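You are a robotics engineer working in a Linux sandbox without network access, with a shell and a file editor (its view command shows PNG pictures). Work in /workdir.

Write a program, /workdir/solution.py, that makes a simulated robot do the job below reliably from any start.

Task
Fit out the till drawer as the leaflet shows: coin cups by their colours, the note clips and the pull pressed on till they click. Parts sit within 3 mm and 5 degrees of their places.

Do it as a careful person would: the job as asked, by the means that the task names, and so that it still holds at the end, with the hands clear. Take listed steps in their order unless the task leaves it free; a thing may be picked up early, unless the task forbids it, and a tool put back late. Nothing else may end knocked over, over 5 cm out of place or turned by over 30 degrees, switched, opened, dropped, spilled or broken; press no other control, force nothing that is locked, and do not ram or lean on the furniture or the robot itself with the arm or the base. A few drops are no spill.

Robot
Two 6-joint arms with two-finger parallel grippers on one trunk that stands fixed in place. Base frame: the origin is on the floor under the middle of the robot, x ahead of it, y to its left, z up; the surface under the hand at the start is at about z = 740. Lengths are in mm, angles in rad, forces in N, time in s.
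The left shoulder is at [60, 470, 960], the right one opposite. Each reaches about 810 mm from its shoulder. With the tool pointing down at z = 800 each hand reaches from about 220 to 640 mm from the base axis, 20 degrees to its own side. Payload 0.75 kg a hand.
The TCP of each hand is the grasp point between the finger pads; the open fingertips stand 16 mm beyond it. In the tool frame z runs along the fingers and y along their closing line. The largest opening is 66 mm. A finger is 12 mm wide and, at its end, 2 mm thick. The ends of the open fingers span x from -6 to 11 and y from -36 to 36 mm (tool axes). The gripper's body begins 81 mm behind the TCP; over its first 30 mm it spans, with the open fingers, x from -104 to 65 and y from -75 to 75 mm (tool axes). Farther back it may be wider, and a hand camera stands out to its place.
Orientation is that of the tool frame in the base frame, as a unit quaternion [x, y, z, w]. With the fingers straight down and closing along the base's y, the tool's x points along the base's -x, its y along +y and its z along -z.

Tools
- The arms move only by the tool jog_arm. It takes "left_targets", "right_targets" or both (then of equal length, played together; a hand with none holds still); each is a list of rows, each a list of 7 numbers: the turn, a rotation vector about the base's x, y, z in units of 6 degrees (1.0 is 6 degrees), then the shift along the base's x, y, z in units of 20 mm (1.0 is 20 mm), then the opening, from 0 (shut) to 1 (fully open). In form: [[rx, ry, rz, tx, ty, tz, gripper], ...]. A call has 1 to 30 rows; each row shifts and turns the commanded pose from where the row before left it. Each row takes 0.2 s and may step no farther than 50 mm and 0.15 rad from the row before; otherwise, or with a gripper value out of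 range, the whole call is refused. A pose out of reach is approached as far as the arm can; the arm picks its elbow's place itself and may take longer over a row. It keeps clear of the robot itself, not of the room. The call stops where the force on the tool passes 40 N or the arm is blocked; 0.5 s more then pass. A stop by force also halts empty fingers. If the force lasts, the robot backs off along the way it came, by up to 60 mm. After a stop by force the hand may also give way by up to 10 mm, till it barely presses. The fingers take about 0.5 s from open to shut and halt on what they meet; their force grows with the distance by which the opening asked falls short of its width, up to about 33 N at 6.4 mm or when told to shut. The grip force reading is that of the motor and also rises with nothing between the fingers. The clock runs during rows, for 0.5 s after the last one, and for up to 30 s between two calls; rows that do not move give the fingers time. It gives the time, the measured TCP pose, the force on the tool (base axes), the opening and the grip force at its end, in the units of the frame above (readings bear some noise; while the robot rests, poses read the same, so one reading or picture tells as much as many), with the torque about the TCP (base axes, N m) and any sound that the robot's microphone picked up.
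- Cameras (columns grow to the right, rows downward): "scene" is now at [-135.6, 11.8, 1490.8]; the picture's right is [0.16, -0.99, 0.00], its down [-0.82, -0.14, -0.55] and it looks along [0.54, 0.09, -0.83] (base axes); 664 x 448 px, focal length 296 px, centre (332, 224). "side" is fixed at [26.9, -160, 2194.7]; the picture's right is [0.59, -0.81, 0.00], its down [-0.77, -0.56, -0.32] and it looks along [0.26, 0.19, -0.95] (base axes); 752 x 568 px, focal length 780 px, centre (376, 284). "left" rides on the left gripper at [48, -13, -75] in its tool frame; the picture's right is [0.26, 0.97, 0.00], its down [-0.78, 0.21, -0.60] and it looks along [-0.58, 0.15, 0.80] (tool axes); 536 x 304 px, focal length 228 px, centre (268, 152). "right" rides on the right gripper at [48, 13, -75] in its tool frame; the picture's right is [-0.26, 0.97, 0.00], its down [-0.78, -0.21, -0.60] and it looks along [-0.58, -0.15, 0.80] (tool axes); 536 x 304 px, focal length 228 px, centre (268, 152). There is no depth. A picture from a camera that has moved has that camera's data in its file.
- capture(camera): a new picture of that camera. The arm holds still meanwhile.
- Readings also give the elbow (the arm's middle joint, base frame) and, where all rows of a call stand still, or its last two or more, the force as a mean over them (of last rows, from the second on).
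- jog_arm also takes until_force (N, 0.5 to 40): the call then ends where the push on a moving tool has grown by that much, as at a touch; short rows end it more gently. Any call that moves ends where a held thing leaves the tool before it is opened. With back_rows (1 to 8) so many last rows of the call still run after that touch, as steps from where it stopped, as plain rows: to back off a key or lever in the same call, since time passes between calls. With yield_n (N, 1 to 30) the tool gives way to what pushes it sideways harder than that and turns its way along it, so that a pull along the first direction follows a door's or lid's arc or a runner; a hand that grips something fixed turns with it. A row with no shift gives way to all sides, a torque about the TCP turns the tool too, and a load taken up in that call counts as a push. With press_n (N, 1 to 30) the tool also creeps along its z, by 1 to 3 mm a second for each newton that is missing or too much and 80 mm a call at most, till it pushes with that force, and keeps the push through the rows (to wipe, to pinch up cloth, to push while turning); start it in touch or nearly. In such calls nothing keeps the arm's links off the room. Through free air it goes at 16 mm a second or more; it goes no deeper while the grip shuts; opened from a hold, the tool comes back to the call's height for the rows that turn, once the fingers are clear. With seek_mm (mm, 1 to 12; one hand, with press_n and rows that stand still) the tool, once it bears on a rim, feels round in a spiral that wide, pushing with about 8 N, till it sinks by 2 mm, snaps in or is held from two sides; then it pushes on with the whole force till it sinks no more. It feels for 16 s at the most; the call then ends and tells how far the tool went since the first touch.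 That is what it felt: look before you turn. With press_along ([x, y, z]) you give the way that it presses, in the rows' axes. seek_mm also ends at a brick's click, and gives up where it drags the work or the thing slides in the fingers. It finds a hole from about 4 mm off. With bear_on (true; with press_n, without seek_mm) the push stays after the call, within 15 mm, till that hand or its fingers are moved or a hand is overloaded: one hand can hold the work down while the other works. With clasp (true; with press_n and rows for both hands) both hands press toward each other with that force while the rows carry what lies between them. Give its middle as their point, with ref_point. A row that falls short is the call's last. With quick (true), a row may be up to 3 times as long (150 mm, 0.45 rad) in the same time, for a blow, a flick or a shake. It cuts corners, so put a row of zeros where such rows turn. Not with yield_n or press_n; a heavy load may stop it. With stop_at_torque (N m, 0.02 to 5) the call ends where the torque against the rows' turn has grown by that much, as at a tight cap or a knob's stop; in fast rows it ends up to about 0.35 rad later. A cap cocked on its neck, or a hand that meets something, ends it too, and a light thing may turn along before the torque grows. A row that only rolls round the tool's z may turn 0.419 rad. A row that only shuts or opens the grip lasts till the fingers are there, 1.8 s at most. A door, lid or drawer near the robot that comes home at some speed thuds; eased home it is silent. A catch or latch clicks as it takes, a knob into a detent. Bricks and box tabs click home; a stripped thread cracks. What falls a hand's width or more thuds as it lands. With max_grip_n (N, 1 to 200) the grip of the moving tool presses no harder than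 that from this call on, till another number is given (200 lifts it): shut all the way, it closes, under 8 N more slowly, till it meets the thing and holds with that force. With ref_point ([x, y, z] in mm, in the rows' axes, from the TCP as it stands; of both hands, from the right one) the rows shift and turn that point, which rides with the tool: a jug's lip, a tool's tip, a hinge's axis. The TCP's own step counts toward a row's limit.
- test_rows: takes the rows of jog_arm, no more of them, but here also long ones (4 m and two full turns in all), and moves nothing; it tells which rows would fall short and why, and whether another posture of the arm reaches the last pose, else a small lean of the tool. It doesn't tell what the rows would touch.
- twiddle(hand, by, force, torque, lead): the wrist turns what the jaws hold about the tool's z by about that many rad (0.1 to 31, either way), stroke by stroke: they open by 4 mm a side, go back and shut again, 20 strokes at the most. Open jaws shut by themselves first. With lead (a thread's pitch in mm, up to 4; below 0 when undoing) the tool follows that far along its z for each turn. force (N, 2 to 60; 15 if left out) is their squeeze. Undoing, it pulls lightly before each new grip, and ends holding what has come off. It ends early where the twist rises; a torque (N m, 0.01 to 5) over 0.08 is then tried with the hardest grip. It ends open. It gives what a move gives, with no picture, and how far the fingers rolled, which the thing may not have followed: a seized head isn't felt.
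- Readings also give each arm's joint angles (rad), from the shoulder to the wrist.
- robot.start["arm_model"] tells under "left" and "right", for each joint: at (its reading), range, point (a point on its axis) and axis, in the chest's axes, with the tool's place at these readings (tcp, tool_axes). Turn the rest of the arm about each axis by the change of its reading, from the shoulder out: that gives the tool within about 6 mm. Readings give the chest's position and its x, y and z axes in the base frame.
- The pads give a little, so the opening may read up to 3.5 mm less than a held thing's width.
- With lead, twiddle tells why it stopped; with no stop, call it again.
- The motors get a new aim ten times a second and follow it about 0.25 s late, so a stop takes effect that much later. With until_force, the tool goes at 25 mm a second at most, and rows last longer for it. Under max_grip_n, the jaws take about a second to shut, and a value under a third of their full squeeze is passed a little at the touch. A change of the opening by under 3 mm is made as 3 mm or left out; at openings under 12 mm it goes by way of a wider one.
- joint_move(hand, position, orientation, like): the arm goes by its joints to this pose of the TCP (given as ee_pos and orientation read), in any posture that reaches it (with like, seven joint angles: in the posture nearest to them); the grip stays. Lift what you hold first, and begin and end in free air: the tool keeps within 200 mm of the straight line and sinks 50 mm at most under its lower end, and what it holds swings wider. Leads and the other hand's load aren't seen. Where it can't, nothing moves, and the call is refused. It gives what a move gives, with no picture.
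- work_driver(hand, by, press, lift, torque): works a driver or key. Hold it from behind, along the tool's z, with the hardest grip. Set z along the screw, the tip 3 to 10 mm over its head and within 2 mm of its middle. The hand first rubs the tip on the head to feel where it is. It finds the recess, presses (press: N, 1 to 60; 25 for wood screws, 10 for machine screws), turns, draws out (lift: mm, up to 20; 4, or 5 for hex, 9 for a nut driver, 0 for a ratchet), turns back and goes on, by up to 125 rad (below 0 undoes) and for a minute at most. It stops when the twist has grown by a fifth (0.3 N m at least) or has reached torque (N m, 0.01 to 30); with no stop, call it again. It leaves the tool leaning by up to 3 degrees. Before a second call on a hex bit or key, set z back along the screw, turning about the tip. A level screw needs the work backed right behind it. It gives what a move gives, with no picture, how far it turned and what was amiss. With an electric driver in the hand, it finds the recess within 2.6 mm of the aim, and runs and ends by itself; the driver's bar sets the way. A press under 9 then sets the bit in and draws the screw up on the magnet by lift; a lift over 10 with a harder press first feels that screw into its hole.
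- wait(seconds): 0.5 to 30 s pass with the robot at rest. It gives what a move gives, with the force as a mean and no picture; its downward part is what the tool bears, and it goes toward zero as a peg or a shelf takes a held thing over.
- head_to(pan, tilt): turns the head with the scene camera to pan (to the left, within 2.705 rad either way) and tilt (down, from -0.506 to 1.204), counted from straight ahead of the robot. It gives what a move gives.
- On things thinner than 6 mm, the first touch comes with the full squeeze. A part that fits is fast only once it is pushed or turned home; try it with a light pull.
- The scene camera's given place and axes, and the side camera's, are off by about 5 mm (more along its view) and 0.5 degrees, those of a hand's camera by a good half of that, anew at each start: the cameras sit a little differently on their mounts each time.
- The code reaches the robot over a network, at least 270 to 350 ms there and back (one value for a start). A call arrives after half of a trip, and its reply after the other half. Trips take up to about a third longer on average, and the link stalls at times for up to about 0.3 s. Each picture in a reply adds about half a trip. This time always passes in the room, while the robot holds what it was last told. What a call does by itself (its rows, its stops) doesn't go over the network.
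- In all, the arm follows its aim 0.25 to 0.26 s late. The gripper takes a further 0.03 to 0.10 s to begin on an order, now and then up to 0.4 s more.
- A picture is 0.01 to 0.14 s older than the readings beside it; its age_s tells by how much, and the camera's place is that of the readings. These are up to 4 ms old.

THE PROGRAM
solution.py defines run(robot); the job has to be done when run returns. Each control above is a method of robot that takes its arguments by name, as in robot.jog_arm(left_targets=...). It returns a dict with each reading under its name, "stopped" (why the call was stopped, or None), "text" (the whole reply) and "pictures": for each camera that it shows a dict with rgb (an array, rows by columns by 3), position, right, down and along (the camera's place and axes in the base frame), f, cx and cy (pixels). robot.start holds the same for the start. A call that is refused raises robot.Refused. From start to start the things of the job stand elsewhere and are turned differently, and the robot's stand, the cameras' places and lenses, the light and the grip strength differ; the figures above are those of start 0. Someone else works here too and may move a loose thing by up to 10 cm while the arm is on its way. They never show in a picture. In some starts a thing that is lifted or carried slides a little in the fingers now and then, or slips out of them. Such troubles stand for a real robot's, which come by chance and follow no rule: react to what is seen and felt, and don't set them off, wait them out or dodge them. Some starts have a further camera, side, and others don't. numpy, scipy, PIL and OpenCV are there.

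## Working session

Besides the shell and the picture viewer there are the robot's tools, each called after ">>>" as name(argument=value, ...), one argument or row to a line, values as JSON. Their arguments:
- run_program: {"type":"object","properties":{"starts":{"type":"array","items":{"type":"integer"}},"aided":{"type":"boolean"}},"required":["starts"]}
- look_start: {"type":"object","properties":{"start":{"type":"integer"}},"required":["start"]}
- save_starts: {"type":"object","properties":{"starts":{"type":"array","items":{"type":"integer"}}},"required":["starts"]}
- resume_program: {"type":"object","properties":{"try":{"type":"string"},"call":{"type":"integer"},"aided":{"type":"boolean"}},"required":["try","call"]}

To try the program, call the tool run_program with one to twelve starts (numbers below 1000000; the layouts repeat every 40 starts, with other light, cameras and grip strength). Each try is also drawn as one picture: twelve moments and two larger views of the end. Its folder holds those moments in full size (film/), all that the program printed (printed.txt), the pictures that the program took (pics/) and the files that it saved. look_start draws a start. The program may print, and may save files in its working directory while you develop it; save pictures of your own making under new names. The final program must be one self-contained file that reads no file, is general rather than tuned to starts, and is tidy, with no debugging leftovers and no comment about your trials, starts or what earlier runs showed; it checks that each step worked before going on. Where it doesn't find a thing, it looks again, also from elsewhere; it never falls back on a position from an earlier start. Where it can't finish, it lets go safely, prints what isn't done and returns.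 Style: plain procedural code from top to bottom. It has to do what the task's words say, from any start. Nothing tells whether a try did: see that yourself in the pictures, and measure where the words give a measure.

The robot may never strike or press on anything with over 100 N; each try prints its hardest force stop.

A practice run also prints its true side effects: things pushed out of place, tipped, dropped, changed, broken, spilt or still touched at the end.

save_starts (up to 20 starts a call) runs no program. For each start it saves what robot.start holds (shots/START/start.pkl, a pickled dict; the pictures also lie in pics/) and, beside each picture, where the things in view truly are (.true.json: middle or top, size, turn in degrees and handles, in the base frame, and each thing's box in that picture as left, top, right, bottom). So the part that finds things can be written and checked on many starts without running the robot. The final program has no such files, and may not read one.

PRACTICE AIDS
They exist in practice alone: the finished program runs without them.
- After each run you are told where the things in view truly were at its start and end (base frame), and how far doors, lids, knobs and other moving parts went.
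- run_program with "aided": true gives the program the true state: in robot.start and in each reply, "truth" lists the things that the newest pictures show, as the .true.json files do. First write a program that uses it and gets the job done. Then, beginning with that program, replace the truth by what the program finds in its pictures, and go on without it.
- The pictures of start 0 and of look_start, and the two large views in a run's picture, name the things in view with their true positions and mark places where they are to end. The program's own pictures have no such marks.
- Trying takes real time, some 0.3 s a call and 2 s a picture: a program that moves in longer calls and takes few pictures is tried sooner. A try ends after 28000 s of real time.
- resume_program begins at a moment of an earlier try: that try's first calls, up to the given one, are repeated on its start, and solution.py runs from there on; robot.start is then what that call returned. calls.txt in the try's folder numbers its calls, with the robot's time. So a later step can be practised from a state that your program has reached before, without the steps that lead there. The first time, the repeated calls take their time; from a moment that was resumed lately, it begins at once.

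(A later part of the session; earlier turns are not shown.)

```bash
cd /workdir && wc -l src/*.py && cat src/15_seat.py
```

```text
    20 src/01_head.py
    93 src/02_geom.py
   112 src/03_solid.py
    89 src/04_shapes.py
   124 src/05_state.py
   170 src/06_edges.py
   220 src/07_find.py
   113 src/08_reach.py
   203 src/09_move.py
   309 src/10_look.py
   108 src/11_kinds.py
   123 src/12_plan.py
   229 src/13_handle.py
   197 src/14_box.py
   331 src/15_seat.py
   171 src/16_job.py
  2612 total
# ---------------------------------------------------------------- seating a part

# Where a part does not go in, the aim is moved by so many mm across its way.
SIDE_STEPS = 1.6 * np.array([(0, 0), (0, 0), (0, 1), (0, -1), (1, 0), (-1, 0)])


def way_in(place):
    return pose(world.box)[:3, :3] @ place.way


def on_the_way(place, short):
    """Where the part is to be, counted from its place, when it is that far short of it."""
    return place.aim - short * place.way - max(short - place.bend, 0) * place.wall / 4


def aim_doubt(part, place):
    """How unsure the part's place is against the box; along the way in, that counts less."""
    return corner_doubt(part, relation(part, world.box)[1], (np.eye(3) - .45 * np.outer(place.way, place.way)) @ place.M[:3, :3])


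def misfit(part, place):
    """The frame, in the box's axes at the place, by which the part is off it."""
    frames = inv(shift(*place.M[:3, 3])) @ inv(pose(world.box)) @ pose(part) @ part.kind.alike
    frames[:, :3, :3] = frames[:, :3, :3] @ place.M[:3, :3].T
    return frames[np.trace(frames, 0, 1, 2).argmax()]


def miss(part, place):
    """How far the part's corners are from where they belong, in the box's axes."""
    corners = part.shape.corners.reshape(-1, 3) @ place.M[:3, :3].T
    return apply(misfit(part, place), corners) - corners


def height(part, place):
    """How far the part's proudest corner still has to go."""
    return -(miss(part, place) @ place.way).min()


def astray(part, place):
    """How far the part's worst corner is out of line with its way in."""
    off = miss(part, place)
    return np.abs((off - on_the_way(place, -(off @ place.way).mean())) * (1 - np.abs(place.way))).max()


def is_adrift(part, place):
    """Whether the first cup of a pair stands so far off its wall that the second has no room."""
    return place.mate is None and miss(part, place).mean(0) @ place.wall < -1.3


def watch(arm):
    """Looks at the held part with its own hand's camera, and with the other hand's if that has come to watch."""
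    see_box(arm.camera, arm.held)
    if not other(arm).parked and other(arm).opening:
        look(other(arm).camera, arm.held)
        check_box()


def measure(arm, place, afresh):
    """Looks from more places, till it is well known how the held part lies over the box."""
    part, way = arm.held, way_in(place)
    watch(arm)
    for n in range(3):
        dev_note('doubt', aim_doubt(part, place))  # dev
        if aim_doubt(part, place) < .65 and part.seen and world.box.seen and (n or not afresh):
            break
        arm.sweep = [way * (place.kind.entry + 12), way * -30]
        try:
            inspect(part, world.box)
        finally:
            arm.sweep = ()
        check_box()


def tool_for(part, place, short):
    """The tool frame that puts the held part that far short of its place."""
    frames = pose(world.box) @ shift(*on_the_way(place, short)) @ place.M @ part.kind.alike
    return frames[np.einsum('nij,ij->n', frames[:, :3, :3], pose(part)[:3, :3]).argmax()] @ inv(part.M)


def line_up(arm, place):
    """Brings the held part in line with its place, just short of it."""
    for n in range(7):
        settle(arm, tool_for(arm.held, place, place.kind.entry + 3), way_in(place), max(1 / (n + 1), .3))
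        watch(arm) if n < 2 else see_box(arm.camera)
        dev_note('aim', miss(arm.held, place).min(0), miss(arm.held, place).max(0))  # dev
        if astray(arm.held, place) < .7 + .2 * n:
            break
    dev_truth('before')  # dev


def is_past(arm, place, level):
    """Whether the held part, which has been in touch with its place, has gone in beyond that level."""
    part = arm.held
    loosen(part, spread_of((1, 0, 1), (0, 2, 0)), arm.M @ shift(*PAD))
    loosen(world.box, spread_of((1, 1 + 3 * place.way[Y], 0), (0, 0, .3)), pose(world.box))
    dev_note('pressed', height(part, place), DEV.last.get(arm.name + '_wrist_force'))  # dev
    watch(arm)
    dev_note('height', miss(part, place).min(0), miss(part, place).max(0))  # dev
    dev_truth('pressed')  # dev
    return height(part, place) < level or clicked(place)


def is_guided(arm, place):
    return is_past(arm, place, place.kind.guided)


def clicked(place):
    return place.kind.snaps and world.clicks > place.clicks


def weave(arm, place, level, ways):
    """Goes a little past a level, slowly and weaving by three twists, so that each end of the part finds its way."""
    part, steps, goal = arm.held, np.arange(56), pose(world.box) @ shift(*place.M[:3, 3])
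    waves = np.minimum(1, steps[::-1, None] / 6) * np.sin(np.outer(steps, [1.05, .65, .4]))
    frames = between(tool_for(part, place, level + 2), tool_for(part, place, level - 6), len(steps))
    jog(arm, backward(arm.side, goal @ [frame_of(twist) for twist in waves @ ways] @ inv(goal) @ frames), 0)
    slide(arm, tool_for(part, place, level - 9), 2.5, learning=0)


def interlock(arm, place):
    """Weaves where the part meets the dividers or its notch, wider each time, till it goes on."""
    level, ways = place.kind.crossing
    past = height(arm.held, place) < level - 2.5 or clicked(place)
    for width in (2.5, 3.5, 4.5):
        if not past:
            slide(arm, tool_for(arm.held, place, level + 4), 3, learning=0)
            weave(arm, place, level, width * np.array(ways))
            past = is_past(arm, place, level - 2.5)
    return past


def squeeze(arm, place):
    """The hands press toward each other, harder each time, till the held part clicks."""
    way = way_in(place)
    for force in range(12, 37, 4):
        if arm.held and not clicked(place):
            dev_note('MARK', 'P%d' % force)  # dev
            try:
                send(shove(arm, force * (way - [0, 0, .12])), shove(other(arm), force * (-.9 * way - [0, 0, .18])))
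            except Trouble as trouble:
                complain(trouble)


def press_against_hand(arm, place):
    """Presses the held part home while the other hand holds the box. A part that does not click is drawn back out."""
    helper, part = other(arm), arm.held
    costs = holding_costs(helper, *bodies_of(arm))
    if costs.min() == np.inf:
        return False
    try:
        grip_box(helper, back_wall_grasps()[0][costs.argmin()], 10)
        squeeze(arm, place)
    except Trouble as trouble:
        complain(trouble)
    if arm.held and not clicked(place):
        slide(arm, shift(*-16 * way_in(place)) @ arm.M, 4, learning=0)
    release_box([helper] * (helper.opening < 66))
    if not arm.held:
        raise Trouble('the %s is lost' % part.name)
    return is_guided(arm, place) and clicked(place)


def insert(arm, place, again):
    """Takes the lined-up part in. One that is caught at its entry would turn in the fingers, and so is not pressed."""
    kind, way, place.clicks = place.kind, way_in(place), world.clicks
    sideways, turn = np.eye(3, 6)[place.way == 0], np.r_[0, 0, 0, place.way] / kind.shape.radius
    weave(arm, place, kind.entry, np.vstack([sideways * (1.2 + .5 * again), turn * again]))
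    if not is_guided(arm, place) or kind.crossing and not interlock(arm, place):
        return False
    if place.wall.any():
        slide(arm, tool_for(arm.held, place, 9), 3, learning=0)
        slide(arm, tool_for(arm.held, place, 2), 3, learning=0)
        return is_past(arm, place, 12)
    if not kind.push:
        return not kind.snaps or clicked(place) or press_against_hand(arm, place)
    press(arm, way, 12, kind.entry)
    guided = is_guided(arm, place)
    if guided and kind.snaps and not clicked(place):
        press(arm, way, kind.push, 10)
    press(arm, way, 1, 0)
    return guided


def expect_in(place, part, proud):
    """Takes the part to be in the place, and to stand out of it by up to that much."""
    place.part = part
    home = pose(world.box) @ shift(*place.M[:3, 3]) @ inv(misfit(part, place)) @ shift(*-place.M[:3, 3]) @ inv(pose(world.box)) @ pose(part)
    put(part, world.box, shift(*-proud / 2 * way_in(place)) @ home, *seated_spread(place, max(proud / 2, 1)))


def leave_in(arm, place):
    """Lets go of the part in its place, and looks at it from above."""
    part = arm.held
    let_go(arm, 5)
    expect_in(place, part, max(height(part, place), 0) if part.kind.push else 3)
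    lift(arm, 12)
    lift(arm, HOVER - 12)
    set_fingers(arm, 66)
    see_box(arm.camera, part)


def comes_free(arm, step):
    """Shifts the held part away from the box. If it sticks, so that the box comes along, both are put back."""
    start = arm.M
    slide(arm, shift(*step) @ start, 8, learning=0)
    if look(arm.camera) is not False or not other(arm).parked and look(other(arm).camera):
        learn_sag(arm, 1)
        return True
    dev_note('MARK', 'STUCK')  # dev
    slide(arm, start, 6, learning=0)
    loosen(world.box, *leeway(world.box))
    return False


def draw_out(arm, place):
    """Takes the held part back out of its place. False if it sticks there."""
    part, entry = arm.held, place.kind.entry
    for _ in range(3):
        if not comes_free(arm, -way_in(place) * (entry + 12 + (miss(part, place) @ place.way).max())):
            break
        is_guided(arm, place)
        if (miss(part, place) @ place.way).max() < -entry - 2:
            return True
    return False


def join_front():
    """From now on the front counts as a piece of the box, so that its edges and holes tell where the box is."""
    place = next(place for place in world.places if place.kind.name == 'front')
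    offset = np.r_[np.clip(place.part.M[X, 3], -1.2, 1.2), place.M[1:3, 3]]
    world.box.shape, place.part.M = joined(world.box.kind.shape, place.kind.shape, offset), shift(*offset)
    world.places[-1].beyond = offset * [1, 0, 0]


def seat(arm, place, turn):
    """Brings the held part over its place and tries till it goes in. If it does not, it is set down to be taken anew."""
    part, entry = arm.held, place.kind.entry
    if place.way[Y]:
        join_front()
    park(other(arm))
    travel(arm, shift(z=max(HOVER + (entry + 14) * place.way[Z], 15)) @ goal_of(place, entry + 14) @ turn @ inv(part.M))
    check_held(arm)
    for attempt, step in enumerate(SIDE_STEPS):
        place.aim = place.beyond + step @ np.eye(3)[place.way == 0]
        slide(arm, tool_for(part, place, entry + 12), 8)
        measure(arm, place, attempt)
        line_up(arm, place)
        if attempt and direct_costs(arm, place).min() == np.inf:
            break
        if insert(arm, place, attempt > 0) or not draw_out(arm, place):
            return leave_in(arm, place)
        if place.mate:
            place.mate.done, place.mate.part.seen = False, None
            raise Trouble('the %s does not go in beside its mate' % part.name)
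        if part.kind.holder:
            part.leads = np.minimum(part.leads, 2)
    complain('the %s does not go in' % part.name)
    lift(arm)
    put_away(arm)


def poke(place):
    """Presses with shut fingertips where the part stands proudest."""
    part, choices = place.part, []
    leans = [spin(Z, turn) @ spin(X, a) @ spin(Y, np.pi + b) @ shift(*-TIP)
             for turn in (0, np.pi) for a in np.linspace(-.8, .8, 9) for b in np.linspace(-.8, .8, 9)]
    M = shift(*place.M[:3, 3]) @ misfit(part, place) @ place.M @ shift(*-place.M[:3, :3].T @ place.M[:3, 3])
    for point, yaw in part.kind.pokes:
        frames = shift(*apply(M, np.array(point))) @ spin(Z, yaw + twist_of(place.M)[5]) @ leans
        for arm in world.arms:
            costs = stance_cost(arm, shift(z=5) @ pose(world.box) @ frames, 0, bodies_on_table()) - apply(M, np.array(point))[Z]
            choices.append((costs.min() + arm.parked, arm, frames[costs.argmin()]))
    cost, arm, frame = min(choices, key=lambda choice: choice[0])
    if cost == np.inf:
        raise Trouble('the %s cannot be pressed' % part.name)
    park(other(arm))
    travel(arm, shift(z=40) @ pose(world.box) @ frame)
    see_box(arm.camera)
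    set_fingers(arm, 0)
    slide(arm, shift(z=6) @ pose(world.box) @ frame)
    settle(arm, shift(z=4) @ pose(world.box) @ frame, -np.eye(3)[Z], 1)
    press(arm, -np.eye(3)[Z], max(part.kind.push, 6) + 2, height(part, place) + 20)
    press(arm, -np.eye(3)[Z], 1, 0)
    lift(arm)
    set_fingers(arm, 66)
    expect_in(place, part, max(height(part, place), 0))
    see_box(arm.camera, part)


def pinch(place):
    """Squeezes the pull against the front."""
    grasps = np.array([shift(x, FRONT_SLOT - 12, FLOOR + 26) @ spin(Y, np.pi + lean) @ spin(Z, turn) @ shift(*-PAD)
                       for x in (-13, 13) for lean in (-.5, -.25, 0, .25, .5) for turn in (0, np.pi)])
    costs = np.array([stance_cost(arm, pose(world.box) @ grasps, 50, bodies_on_table()) for arm in world.arms])
    if costs.min() == np.inf:
        raise Trouble('the pull cannot be pressed')
    side, index = np.unravel_index((costs + rng.random(costs.shape)).argmin(), costs.shape)
    arm = world.arms[side]
    park(other(arm))
    grip_box(arm, grasps[index], 37)
    send(standing(arm, 4))
    release_box([arm])
    expect_in(place, place.part, 0)
    see_box(arm.camera, place.part)


def finish(place):
    """Checks the part in its place and presses it home where it is not. False if it has to come out again."""
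    part = place.part
    for n in range(4):
        if not clicked(place) and (not part.seen or is_adrift(part, place) or height(part, place) > 1.8 + 2 * part.kind.snaps):
            loosen(part, *seated_spread(place, 2))
            seen = any([inspect(part), inspect(part)])
            check_box()
            if not seen:
                lose(part)
                break
        dev_note('RESULT', part.name, part.seen, clicked(place), miss(part, place).min(0), miss(part, place).max(0))  # dev
        dev_truth('after')  # dev
        askew = is_adrift(part, place) or np.ptp(miss(part, place) @ place.way) > min(20, part.shape.radius / 3)
        if not clicked(place) and (askew or n == 3 and height(part, place) > 2.7):
            put(part, None, pose(part), spread_of(1.5, 1))
            break
        if clicked(place) or not part.kind.snaps and height(part, place) < 1.8 + .4 * n:
            return True
        if n == 3:
            print('No click was heard, but the %s is fully down after three more presses.' % part.name)
            return True
        pinch(place) if place.way[Y] else poke(place)
    place.part = None
    return False
```

```bash
cd /workdir && cat src/16_job.py src/13_handle.py
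```

```text
# ---------------------------------------------------------------- the job

def set_up(robot):
    vars(world).update(robot=robot, clicks=0, begun=False, overhang=0, unsought=False, last_trouble=None)
    world.upper_arm = solid([block(-30, 85, -35, 35, -20, 330)], 'black', 14)
    world.forearm = solid([block(-30, 30, -35, 35, -30, 320)], 'black', 10)
    world.arms = [add_arm('left', 1, robot.start), add_arm('right', -1, robot.start)]
    world.box_room = solid([block(-175, 175, -170, 140, 0, 60)], 'birch', 40)
    add_node('platform', None, np.eye(4), spread_of(0, 0), solid([block(-300, PLATFORM, -650, 650, 700, PLATFORM_TOP)], 'black', 40))
    world.kinds = make_kinds()
    world.places = list_places()
    world.box, *world.fixtures = (add_thing(world.kinds[name]) for name in ('box', 'leaflet', 'rail', 'rack'))
    world.parts = [add_thing(place.kind) for place in world.places]
    for name in {part.name for part in world.parts}:
        study(world.kinds[name])
    for arm in world.arms:
        joint_move(arm, parking(arm))
        arm.parked = True
    robot.head_to(pan=.05, tilt=.93)
    world.scene = add_node('scene', None, np.eye(4), spread_of((5, 5, 8), .5))
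    world.scene.M = camera_frame(snap(world.scene))
    world.first_cov, world.first_frames = world.cov.copy(), [node.M for node in world.nodes]


def forget_all():
    """Goes back to what was known before the first look."""
    world.cov = world.first_cov.copy()
    for node, M in zip(world.nodes, world.first_frames):
        node.M = M
    for arm in world.arms:
        arm.offset, arm.slack = np.zeros((2, 6))
        imagine(arm)


def calibrate():
    """Learns the errors of joints and cameras from looks at the box. That holds only if the box has stood still meanwhile."""
    box, scene = world.box, world.scene
    first_view = inv(pose(scene)) @ pose(box)
    for arm in world.arms:
        look(arm.camera)
        for distance in (280, 240, 200, 180, 180, 180):
            go_and_see(pose(box)[:3, 3] + [*rng.normal(size=2) * 30, 25], [box], [arm], distance, distance / 5)
            look(arm.camera, box)
        dev_note('offsets', arm.name, arm.offset / DEG, np.sqrt(np.diag(world.cov)[arm.slot]) / DEG)  # dev
        park(arm)
        snap(scene)
        fit = match(scene, box, pose(scene) @ first_view, box.kind.leeway / 4)
        dev_fit(scene, box, fit, 'still')  # dev
        if quality(fit) < box.kind.fair or np.abs(apply(frame_of(fit.twist), RIM) - RIM).max() > 2.5:
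            raise Trouble('the box has been moved')


def survey():
    """Finds the things."""
    for arm in world.arms:
        park(arm)
    forget_all()
    snap(world.scene)
    outline_table(world.scene)
    detect(world.scene, [world.box, *world.fixtures])
    detect(world.scene, [part for part in world.parts if part.kind.plain])
    if world.box.M is None:
        raise Trouble('the box was not found')
    calibrate()
    for fixture in world.fixtures[1:]:
        if known(fixture):
            explore(pose(fixture)[:3, 3])
    take_stock()
    world.begun, world.overhang = True, 60
    dev_survey()  # dev
    return True


def recover():
    """Gets the hands up and away from whatever they were at."""
    for arm in world.arms:
        if arm.M[Z, Z] < -.4 and arm.M[Z, 3] < TABLE + 100:
            if not arm.held and arm.opening < arm.width:
                set_fingers(arm, arm.width + 10)
            lift(arm, TABLE + 125 - arm.M[Z, 3])


def try_to(step, *details):
    """Takes a step and gives its outcome. Where there is trouble, it says so and gets the hands clear."""
    for action in (lambda: step(*details), recover, recover):
        try:
            return action()
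        except Trouble as trouble:
            complain(trouble)


def fetch(place, whim):
    """Takes up a loose part that suits the place, once the box is in reach and clear of strays. Gives the arm that holds it, or None."""
    parts = strays() or [part for part in loose_parts() if part.kind is place.kind]
    if not parts:
        world.unsought = True
        raise Trouble('no %s is to be found' % place.kind.name)
    for part in parts:
        if part.kind is place.kind and certainty(part) > 3 and height(part, place) < 2.5 and np.abs(miss(part, place)).max() < 5 and not is_adrift(part, place):
            return expect_in(place, part, 2)
        if part.misses > 2:
            return make_room(part, world.places[place.number:])
        if part.kind is not place.kind:
            return move_aside(part, [(world.box_room, pose(world.box))])
    onward, awkward = onward_costs(place), reach_costs(pose(world.box)[None], place, 0)[0] > 5
    if not strays() and (onward.min() == np.inf or awkward and place.box_tries <= whim):
        bring_box(world.places[place.number:])
        place.box_tries += 1
        return None
    part, arm, index, extra = best_pick(parts, onward, whim)
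    if not take(part, arm, index, extra):
        return None
    if astray(part, place) < 8 and height(part, place) < place.kind.entry + 2 and not draw_out(arm, place):
        return leave_in(arm, place)
    take_up(arm)
    return arm


def advance(place, whim):
    """Does the next thing that brings a part nearer to the place. True once the part is home."""
    find_lost()
    if place.part is None:
        arm = next((arm for arm in world.arms if arm.held), None) or fetch(place, whim)
        if arm is None:
            return False
        part = arm.held
        if part.kind is not place.kind or strays():
            return put_away(arm)
        costs = direct_costs(arm, place)
        dev_note('direct', costs)  # dev
        if change_grip(arm, place, costs.min() - 2):
            return False
        if costs.min() == np.inf:
            return put_away(arm)
        seat(arm, place, place.kind.alike[costs.argmin()])
    return place.part is not None and finish(place)


def next_place():
    return next((place for place in world.places if not place.done), None)


def work_on(place):
    place.done = try_to(advance, place, place.tries // 5)
    place.tries += 1


def rest_arms():
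    if known(world.box):
        empty_hands()
    for arm in world.arms:
        park(arm)
    return True


def do_job():
    if not any(try_to(survey) for _ in range(5)):
        return
    any(try_to(bring_box, world.places) is not None for _ in range(3))
    while (place := next_place()) and place.tries < 35:
        work_on(place)
    if known(world.box) and over_table(apply(pose(world.box), RIM)).min() < -15:
        any(try_to(bring_box, []) is not None for _ in range(3))


def run(robot):
    set_up(robot)
    do_job()
    any(try_to(rest_arms) for _ in range(3))
    left_over = [place.kind.name for place in world.places if not place.done]
    print('Not done: ' + ', '.join(left_over) if left_over else 'The till drawer is fitted out.')
# ---------------------------------------------------------------- taking, passing and setting down

def grasp_of(part):
    """The index of the listed grasp that is nearest to the way in which the part is held."""
    probes = np.array([PAD, PAD + [20, 0, 0], PAD - [0, 0, 30]])
    return norm(apply(part.kind.grasps.frames, probes) - apply(inv(part.M), probes), axis=2).sum(1).argmin()


def close_on(arm, part, index):
    """Shuts the fingers on the part. The pads centre it and turn it square to themselves."""
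    grasp, width = part.kind.grasps.frames[index], part.kind.grasps.widths[index]
    set_fingers(arm, 0, max_grip_n=part.kind.force)
    dev_note('closed', arm.name, part.name, width, arm.width)  # dev
    if not width - 5.5 < arm.width < width + 2.5:
        set_fingers(arm, width + 14)
        raise Trouble('the fingers did not close on the %s as they should' % part.name)
    M = inv(arm.M) @ pose(part)
    across, pinch = (M @ grasp)[:3, Y], apply(M @ grasp, PAD)
    square = frame_of(np.r_[0, 0, 0, np.cross(across, [0, 1, 0])])
    M = shift(*pinch * [1, 0, 1]) @ square @ shift(*-pinch) @ M
    if part.parent is not None and part.parent.side:
        part.parent.held = None
    put(part, arm, arm.M @ M, spread_of((1, .15, 1), (.25, 1.5, .15)), arm.M @ shift(*PAD))
    arm.held, part.width = part, min(arm.width, width - .7)


def let_go(arm, extra=10):
    """Opens the fingers; the part stays where it is."""
    part, arm.held = arm.held, None
    put(part, None, pose(part), spread_of((1.5, 1.5, 1), (1, 1, 1.5)))
    set_fingers(arm, part.width + 1 + extra)


def take(part, arm, index, extra):
    """Comes down on a part that rests, and grips it."""
    grasp, width = part.kind.grasps.frames[index], part.kind.grasps.widths[index]
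    park(other(arm))
    arm.opening, expected = 66., pose(part)
    travel(arm, shift(z=HOVER) @ expected @ grasp)
    loosen(part, part.kind.leeway / 16)
    seen, inspected, part.inspected = look(arm.camera, part), part.inspected, False
    if not (inspected if seen is None else seen) or certainty(part) < 3:
        part.inspected = inspect(part) or seen
        if not part.inspected:
            lose(part)
            raise Trouble('the %s is not where it was' % part.name)
        part.leads = part.leads + 1
        return False
    if np.abs(apply(pose(part), part.shape.corners) - apply(expected, part.shape.corners)).max() > 12:
        return False
    arm.opening, across = min(width + extra, 66), (pose(part) @ grasp)[:3, Y]
    up = unit([0, 0, 1] - across[Z] * across)
    slide(arm, shift(*30 * up) @ pose(part) @ grasp, 15)
    if look(arm.camera, part) is False:
        lift(arm, 40)
        return False
    part.misses += 1
    slide(arm, shift(*14 * up) @ pose(part) @ grasp, 10)
    if norm(gap(arm.M, shift(*14 * up) @ pose(part) @ grasp)[:3]) > 2:
        settle(arm, shift(*14 * up) @ pose(part) @ grasp, -up, 1)
    slide(arm, pose(part) @ grasp, 5)
    try:
        if norm(gap(arm.M, pose(part) @ grasp)[:3]) > 4:
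            raise Trouble('the fingers met something on the way to the %s' % part.name)
        close_on(arm, part, index)
    except Trouble:
        lift(arm)
        loosen(part, *leeway(part))
        raise
    part.misses = 0
    return True


def take_up(arm):
    """Lifts the held part. One that lies near the table's edge is brought inward on the way, where there is room."""
    spot = pose(arm.held)[:3, 3]
    outward = world.table[(world.table @ [*spot[:2], 1]).argmax(), :2]
    top = shift(*-outward * np.clip(100 - over_table(spot), 0, 70), HOVER) @ arm.M
    for bend in (shift(z=straight) @ arm.M for straight in (14, 48, HOVER)):
        frames = np.vstack([between(wanted(arm), bend, 6), between(bend, top, 8)])
        path = backward(arm.side, frames)
        if strain(arm, frames[6:]).max() < np.inf and arm_room(arm, path[7:], 6).min() > 5 and np.abs(np.diff(path, axis=0)).max() < .4:
            return jog(arm, paced(arm.side, path, 15))
    lift(arm)


def check_held(arm):
    """Looks how the part lies in the fingers."""
    part = arm.held
    loosen(part, spread_of((1.5, 0, 1.5), (0, 1.5, 0)), arm.M @ shift(*PAD))
    return look(arm.camera, part)


def pass_on(giver, index, M):
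    """The other hand takes the part by the given grasp, with the giver's tool at frame M."""
    taker, part = other(giver), giver.held
    grasp, width = part.kind.grasps.frames[index], part.kind.grasps.widths[index]
    park(taker)
    travel(giver, M)
    check_held(giver)
    taker.opening = min(width + 20, 66)
    travel(taker, pose(part) @ grasp @ shift(z=-55))
    look(taker.camera, part)
    slide(taker, pose(part) @ grasp @ shift(z=-25))
    look(taker.camera, part)
    slide(taker, pose(part) @ grasp @ shift(z=-7), 8)
    slide(taker, pose(part) @ grasp, 5)
    given = part.width
    try:
        close_on(taker, part, index)
    except Trouble:
        slide(taker, taker.M @ shift(z=-55))
        raise
    set_fingers(giver, given + 16)
    slide(giver, giver.M @ shift(z=-55))
    park(giver)


def set_down(arm, M):
    """Sets the held part down so that it rests at frame M."""
    part = arm.held
    park(other(arm))
    box_was = pose(world.box)
    travel(arm, shift(z=HOVER) @ M @ inv(part.M))
    check_held(arm)
    if in_box(M[:3, 3]):
        M = pose(world.box) @ inv(box_was) @ M
    slide(arm, shift(z=8) @ M @ inv(part.M))
    slide(arm, shift(z=-1.5) @ M @ inv(part.M), 4, learning=0)
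    let_go(arm)
    lift(arm)


def put_away(arm):
    """Sets the held part down in any way in which it can rest; a little short of the table where the fingers stand out."""
    part = arm.held
    holds, keep_off = [(arm, inv(part.M), part.width)], [(world.box_room, pose(world.box))]
    for rise in (0, 4, 8, 20):
        for rest in [part.kind.rests[k] for k in np.argsort(part.kind.rest_costs[:, grasp_of(part)])] + part.kind.landings:
            M = free_spot(part, shift(z=rise) @ rest, holds, keep_off)
            if M is not None:
                set_down(arm, M)
                return put(part, None, shift(z=-rise) @ M, part.kind.leeway / 4)
    raise Trouble('no free spot for the %s' % part.name)


def empty_hands():
    for arm in world.arms:
        if arm.held:
            put_away(arm)


def plan_nudge(arm, part, count=12000):
    """The best way for the arm to shift a part toward more room and nearer to an arm.
    It drags the part by a grasp that need not be square, or else pushes it with shut fingers."""
    skin, others, grasps = apply(pose(part), part.shape.skin), bodies_on_table(part), part.kind.grasps
    index, skews = rng.integers(len(grasps.frames), size=4 * count), rng.uniform(-1, 1, (4 * count, 3)) * [.25, .25, .7]
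    pads = pose(part) @ grasps.frames[index] @ shift(*PAD)
    pads[:, :3, :3] = Rotation.from_rotvec(skews).as_matrix() @ pads[:, :3, :3]
    tools, middle = pads @ shift(*-PAD), skin.mean(0)
    able = np.flatnonzero((descent_strain(arm, tools) < np.inf) & (tools[:, Z, Z] < -.55))[:900]
    able = np.resize(able[stance_cost(arm, tools[able], 0, others) < np.inf], count)
    heading, length, run_up, extra = rng.uniform([-np.pi, 20, 8, 8], [np.pi, 90, 35, 30], (count, 4)).T
    ways, pushes = spin(Z, heading)[:, :3, X], rng.random(count) < .4
    moves, openings = ways * length[:, None], np.where(pushes, 0, np.minimum(grasps.widths[index[able]] + extra, 66))
    starts, ends = shifts(-ways * (pushes * run_up)[:, None]) @ tools[able], shifts(moves) @ tools[able]
    room = room_around(rng.choice(skin, 80) + moves[:, None] + [0, 0, 3], others, 20, -np.inf).min(1)
    passage = room_around(rng.choice(skin, 80) + moves[:, None] * rng.random((80, 1)) + [0, 0, 3], others, 0, -np.inf).min(1)
    lever = np.abs(np.cross(pads[able, :3, 3] - middle, ways)[:, Z])
    losses = norm((middle + moves - [400, np.copysign(330, middle[Y]), 0]) * [.2, .12, 0], axis=1) + pads[able, Z, 3] / 5
    losses += np.where(pushes, 9 + lever / 3, 10 * norm(skews[able], axis=1)) + np.where(room > 0, -room / 2 - 3 * passage, np.inf)
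    best = cheapest(descent_strain(arm, starts) + descent_strain(arm, ends) + losses, 900)
    costs = losses[best] + 2 * stance_cost(arm, starts[best], openings[best], bodies_on_table()) + stance_cost(arm, ends[best], openings[best], others)
    return [(costs[k], arm, starts[best[k]], ends[best[k]], openings[best[k]]) for k in cheapest(costs, 1)]


def nudge(part):
    """Shifts a part that cannot be taken where it lies."""
    choices = [choice for arm in world.arms for choice in plan_nudge(arm, part)]
    if not choices:
        lose(part)
        raise Trouble('the %s can be neither taken nor shifted' % part.name)
    _, arm, start, end, opening = min(choices, key=lambda choice: choice[0])
    dev_note('MARK', 'NUDGE', gap(start, end)[:3].round(), opening)  # dev
    park(other(arm))
    arm.opening = opening
    travel(arm, shift(z=HOVER) @ start)
    slide(arm, shift(z=25) @ start)
    settle(arm, shift(z=18) @ start, -np.eye(3)[Z], 1)
    lose(part)
    slide(arm, start, 5, learning=0)
    set_fingers(arm, 0, max_grip_n=part.kind.force)
    for M in (start, end):
        slide(arm, shift(z=8 if opening else 0) @ M, 5, learning=0)
    set_fingers(arm, opening)
    lift(arm)


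def change_grip(arm, place, limit):
    """Passes the held part on or sets it down, if that leads home at a cost under the limit.
    Each kind of change that is tried costs more from then on, so that no way is tried for ever."""
    part, kind, grasps, side = arm.held, place.kind, place.kind.grasps, int(arm is world.arms[1])
    for _ in range(8):
        taking = onward_costs(place) + grasps.costs
        passing = np.where(kind.apart[grasp_of(part)], place.passing[side] + taking[1 - side], np.inf)
        setting = place.setting[side, :, :, None] + (kind.rest_costs + kind.rest_costs[:, [grasp_of(part)]])[:, None] + taking
        dev_note('change', passing.min(), setting.min())  # dev
        if min(passing.min(), setting.min()) >= limit:
            break
        if passing.min() < setting.min():
            for index in cheapest(passing, 10):
                place.passing[side] += .5
                M = meeting(arm, grasps.frames[index], grasps.widths[index])
                if M is not None:
                    try:
                        pass_on(arm, index, M)
                    except Trouble:
                        place.passing[side] += 4
                        raise
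                    return True
        else:
            rest, taker, _ = np.unravel_index(setting.argmin(), setting.shape)
            for index in cheapest(setting[rest, taker], 5):
                place.setting[side, rest, taker] += 2
                M = free_spot(part, kind.rests[rest], [(arm, inv(part.M), part.width), (world.arms[taker], grasps.frames[index], grasps.widths[index])])
                if M is not None:
                    set_down(arm, M)
                    return True
    return False
```

```bash
cd /workdir/dev && ls -d ../*/050_start147* ../050_start147* 2>/dev/null; cat tr.sh; ./tr.sh 050_start147 605 712 200
```

```text
../runs/050_start147
#!/bin/bash
# tr.sh RUN from to
awk -v a=${2:-0} -v b=${3:-99999} '$1>=a && $1<=b' /workdir/runs/$1*/trace.txt | grep -v "so far.: .[0-9]*, the hardest at [0-9]* N.}$\|fit \|finds\|detect\|way round\|truth\|offsets" | sed 's/np.int64//g; s/np.float64//g' | cut -c1-${4:-150}
605 1265 RESULT yellow cup True False [-0.92 -0.93 -1.44] [-0.47  1.04  0.8 ]
605 1265 STEP 10 yellow cup cpu 51 real 1646
605 1265 pick cost 1.92 ['yellow cup', 'left'] [(266), 13]
612 1279 closed left yellow cup 49 48.2
613 1281 direct [ inf 1.36]
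613 1281 change 13.69 7.96
617 1287 doubt 0.7
619 1293 doubt 0.56
622 1296 aim [ 7.61 -0.71 41.19] [ 8.08 -0.23 41.46]
625 1300 aim [ 6.31  1.66 45.06] [ 6.63  2.   45.59]
627 1304 aim [ 5.7   1.47 42.41] [ 5.89  1.57 42.63]
629 1307 aim [ 7.13  0.28 44.48] [ 7.38  0.41 44.57]
632 1322 pressed 29.47 [0.6, -2.4, 1.9]
634 1322 height [ 2.49 -0.07 29.38] [ 2.82  0.26 29.85]
638 1340 pressed 16.14 [1.4, -1.2, 2.0]
640 1340 height [-1.24  1.09 15.26] [-0.96  1.27 15.38]
642 1344 pressed 2.78 [0.0, -1.4, 1.8]
644 1344 height [-2.19  0.49  1.66] [-1.1   0.73  2.49]
654 1362 RESULT yellow cup True False [ 0.81 -0.52 -9.35] [ 3.    0.18 -8.31]
654 1362 pick cost inf ['yellow cup', 'left'] [(0), 13]
654 1362 TROUBLE no way to take a yellow cup and get it to its place
657 1367 MARK NUDGE [-98. -21.   0.] 0.0
672 1414   unconfirmed yellow cup False 0.28
674 1419   unconfirmed yellow cup False 0.35
676 1423   unconfirmed yellow cup False 0.25
680 1431   unconfirmed yellow cup True 0.26
695 1462   unconfirmed yellow cup False 0.11
697 1466   unconfirmed yellow cup False 0.36
699 1471   confirmed yellow cup 0.6
699 1471 pick cost 7.74 ['yellow cup', 'right'] [(37), 13]
703 1480 pick cost 7.8 ['yellow cup', 'right'] [(37), 13]
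707 1487 TROUBLE the yellow cup is not where it was
```

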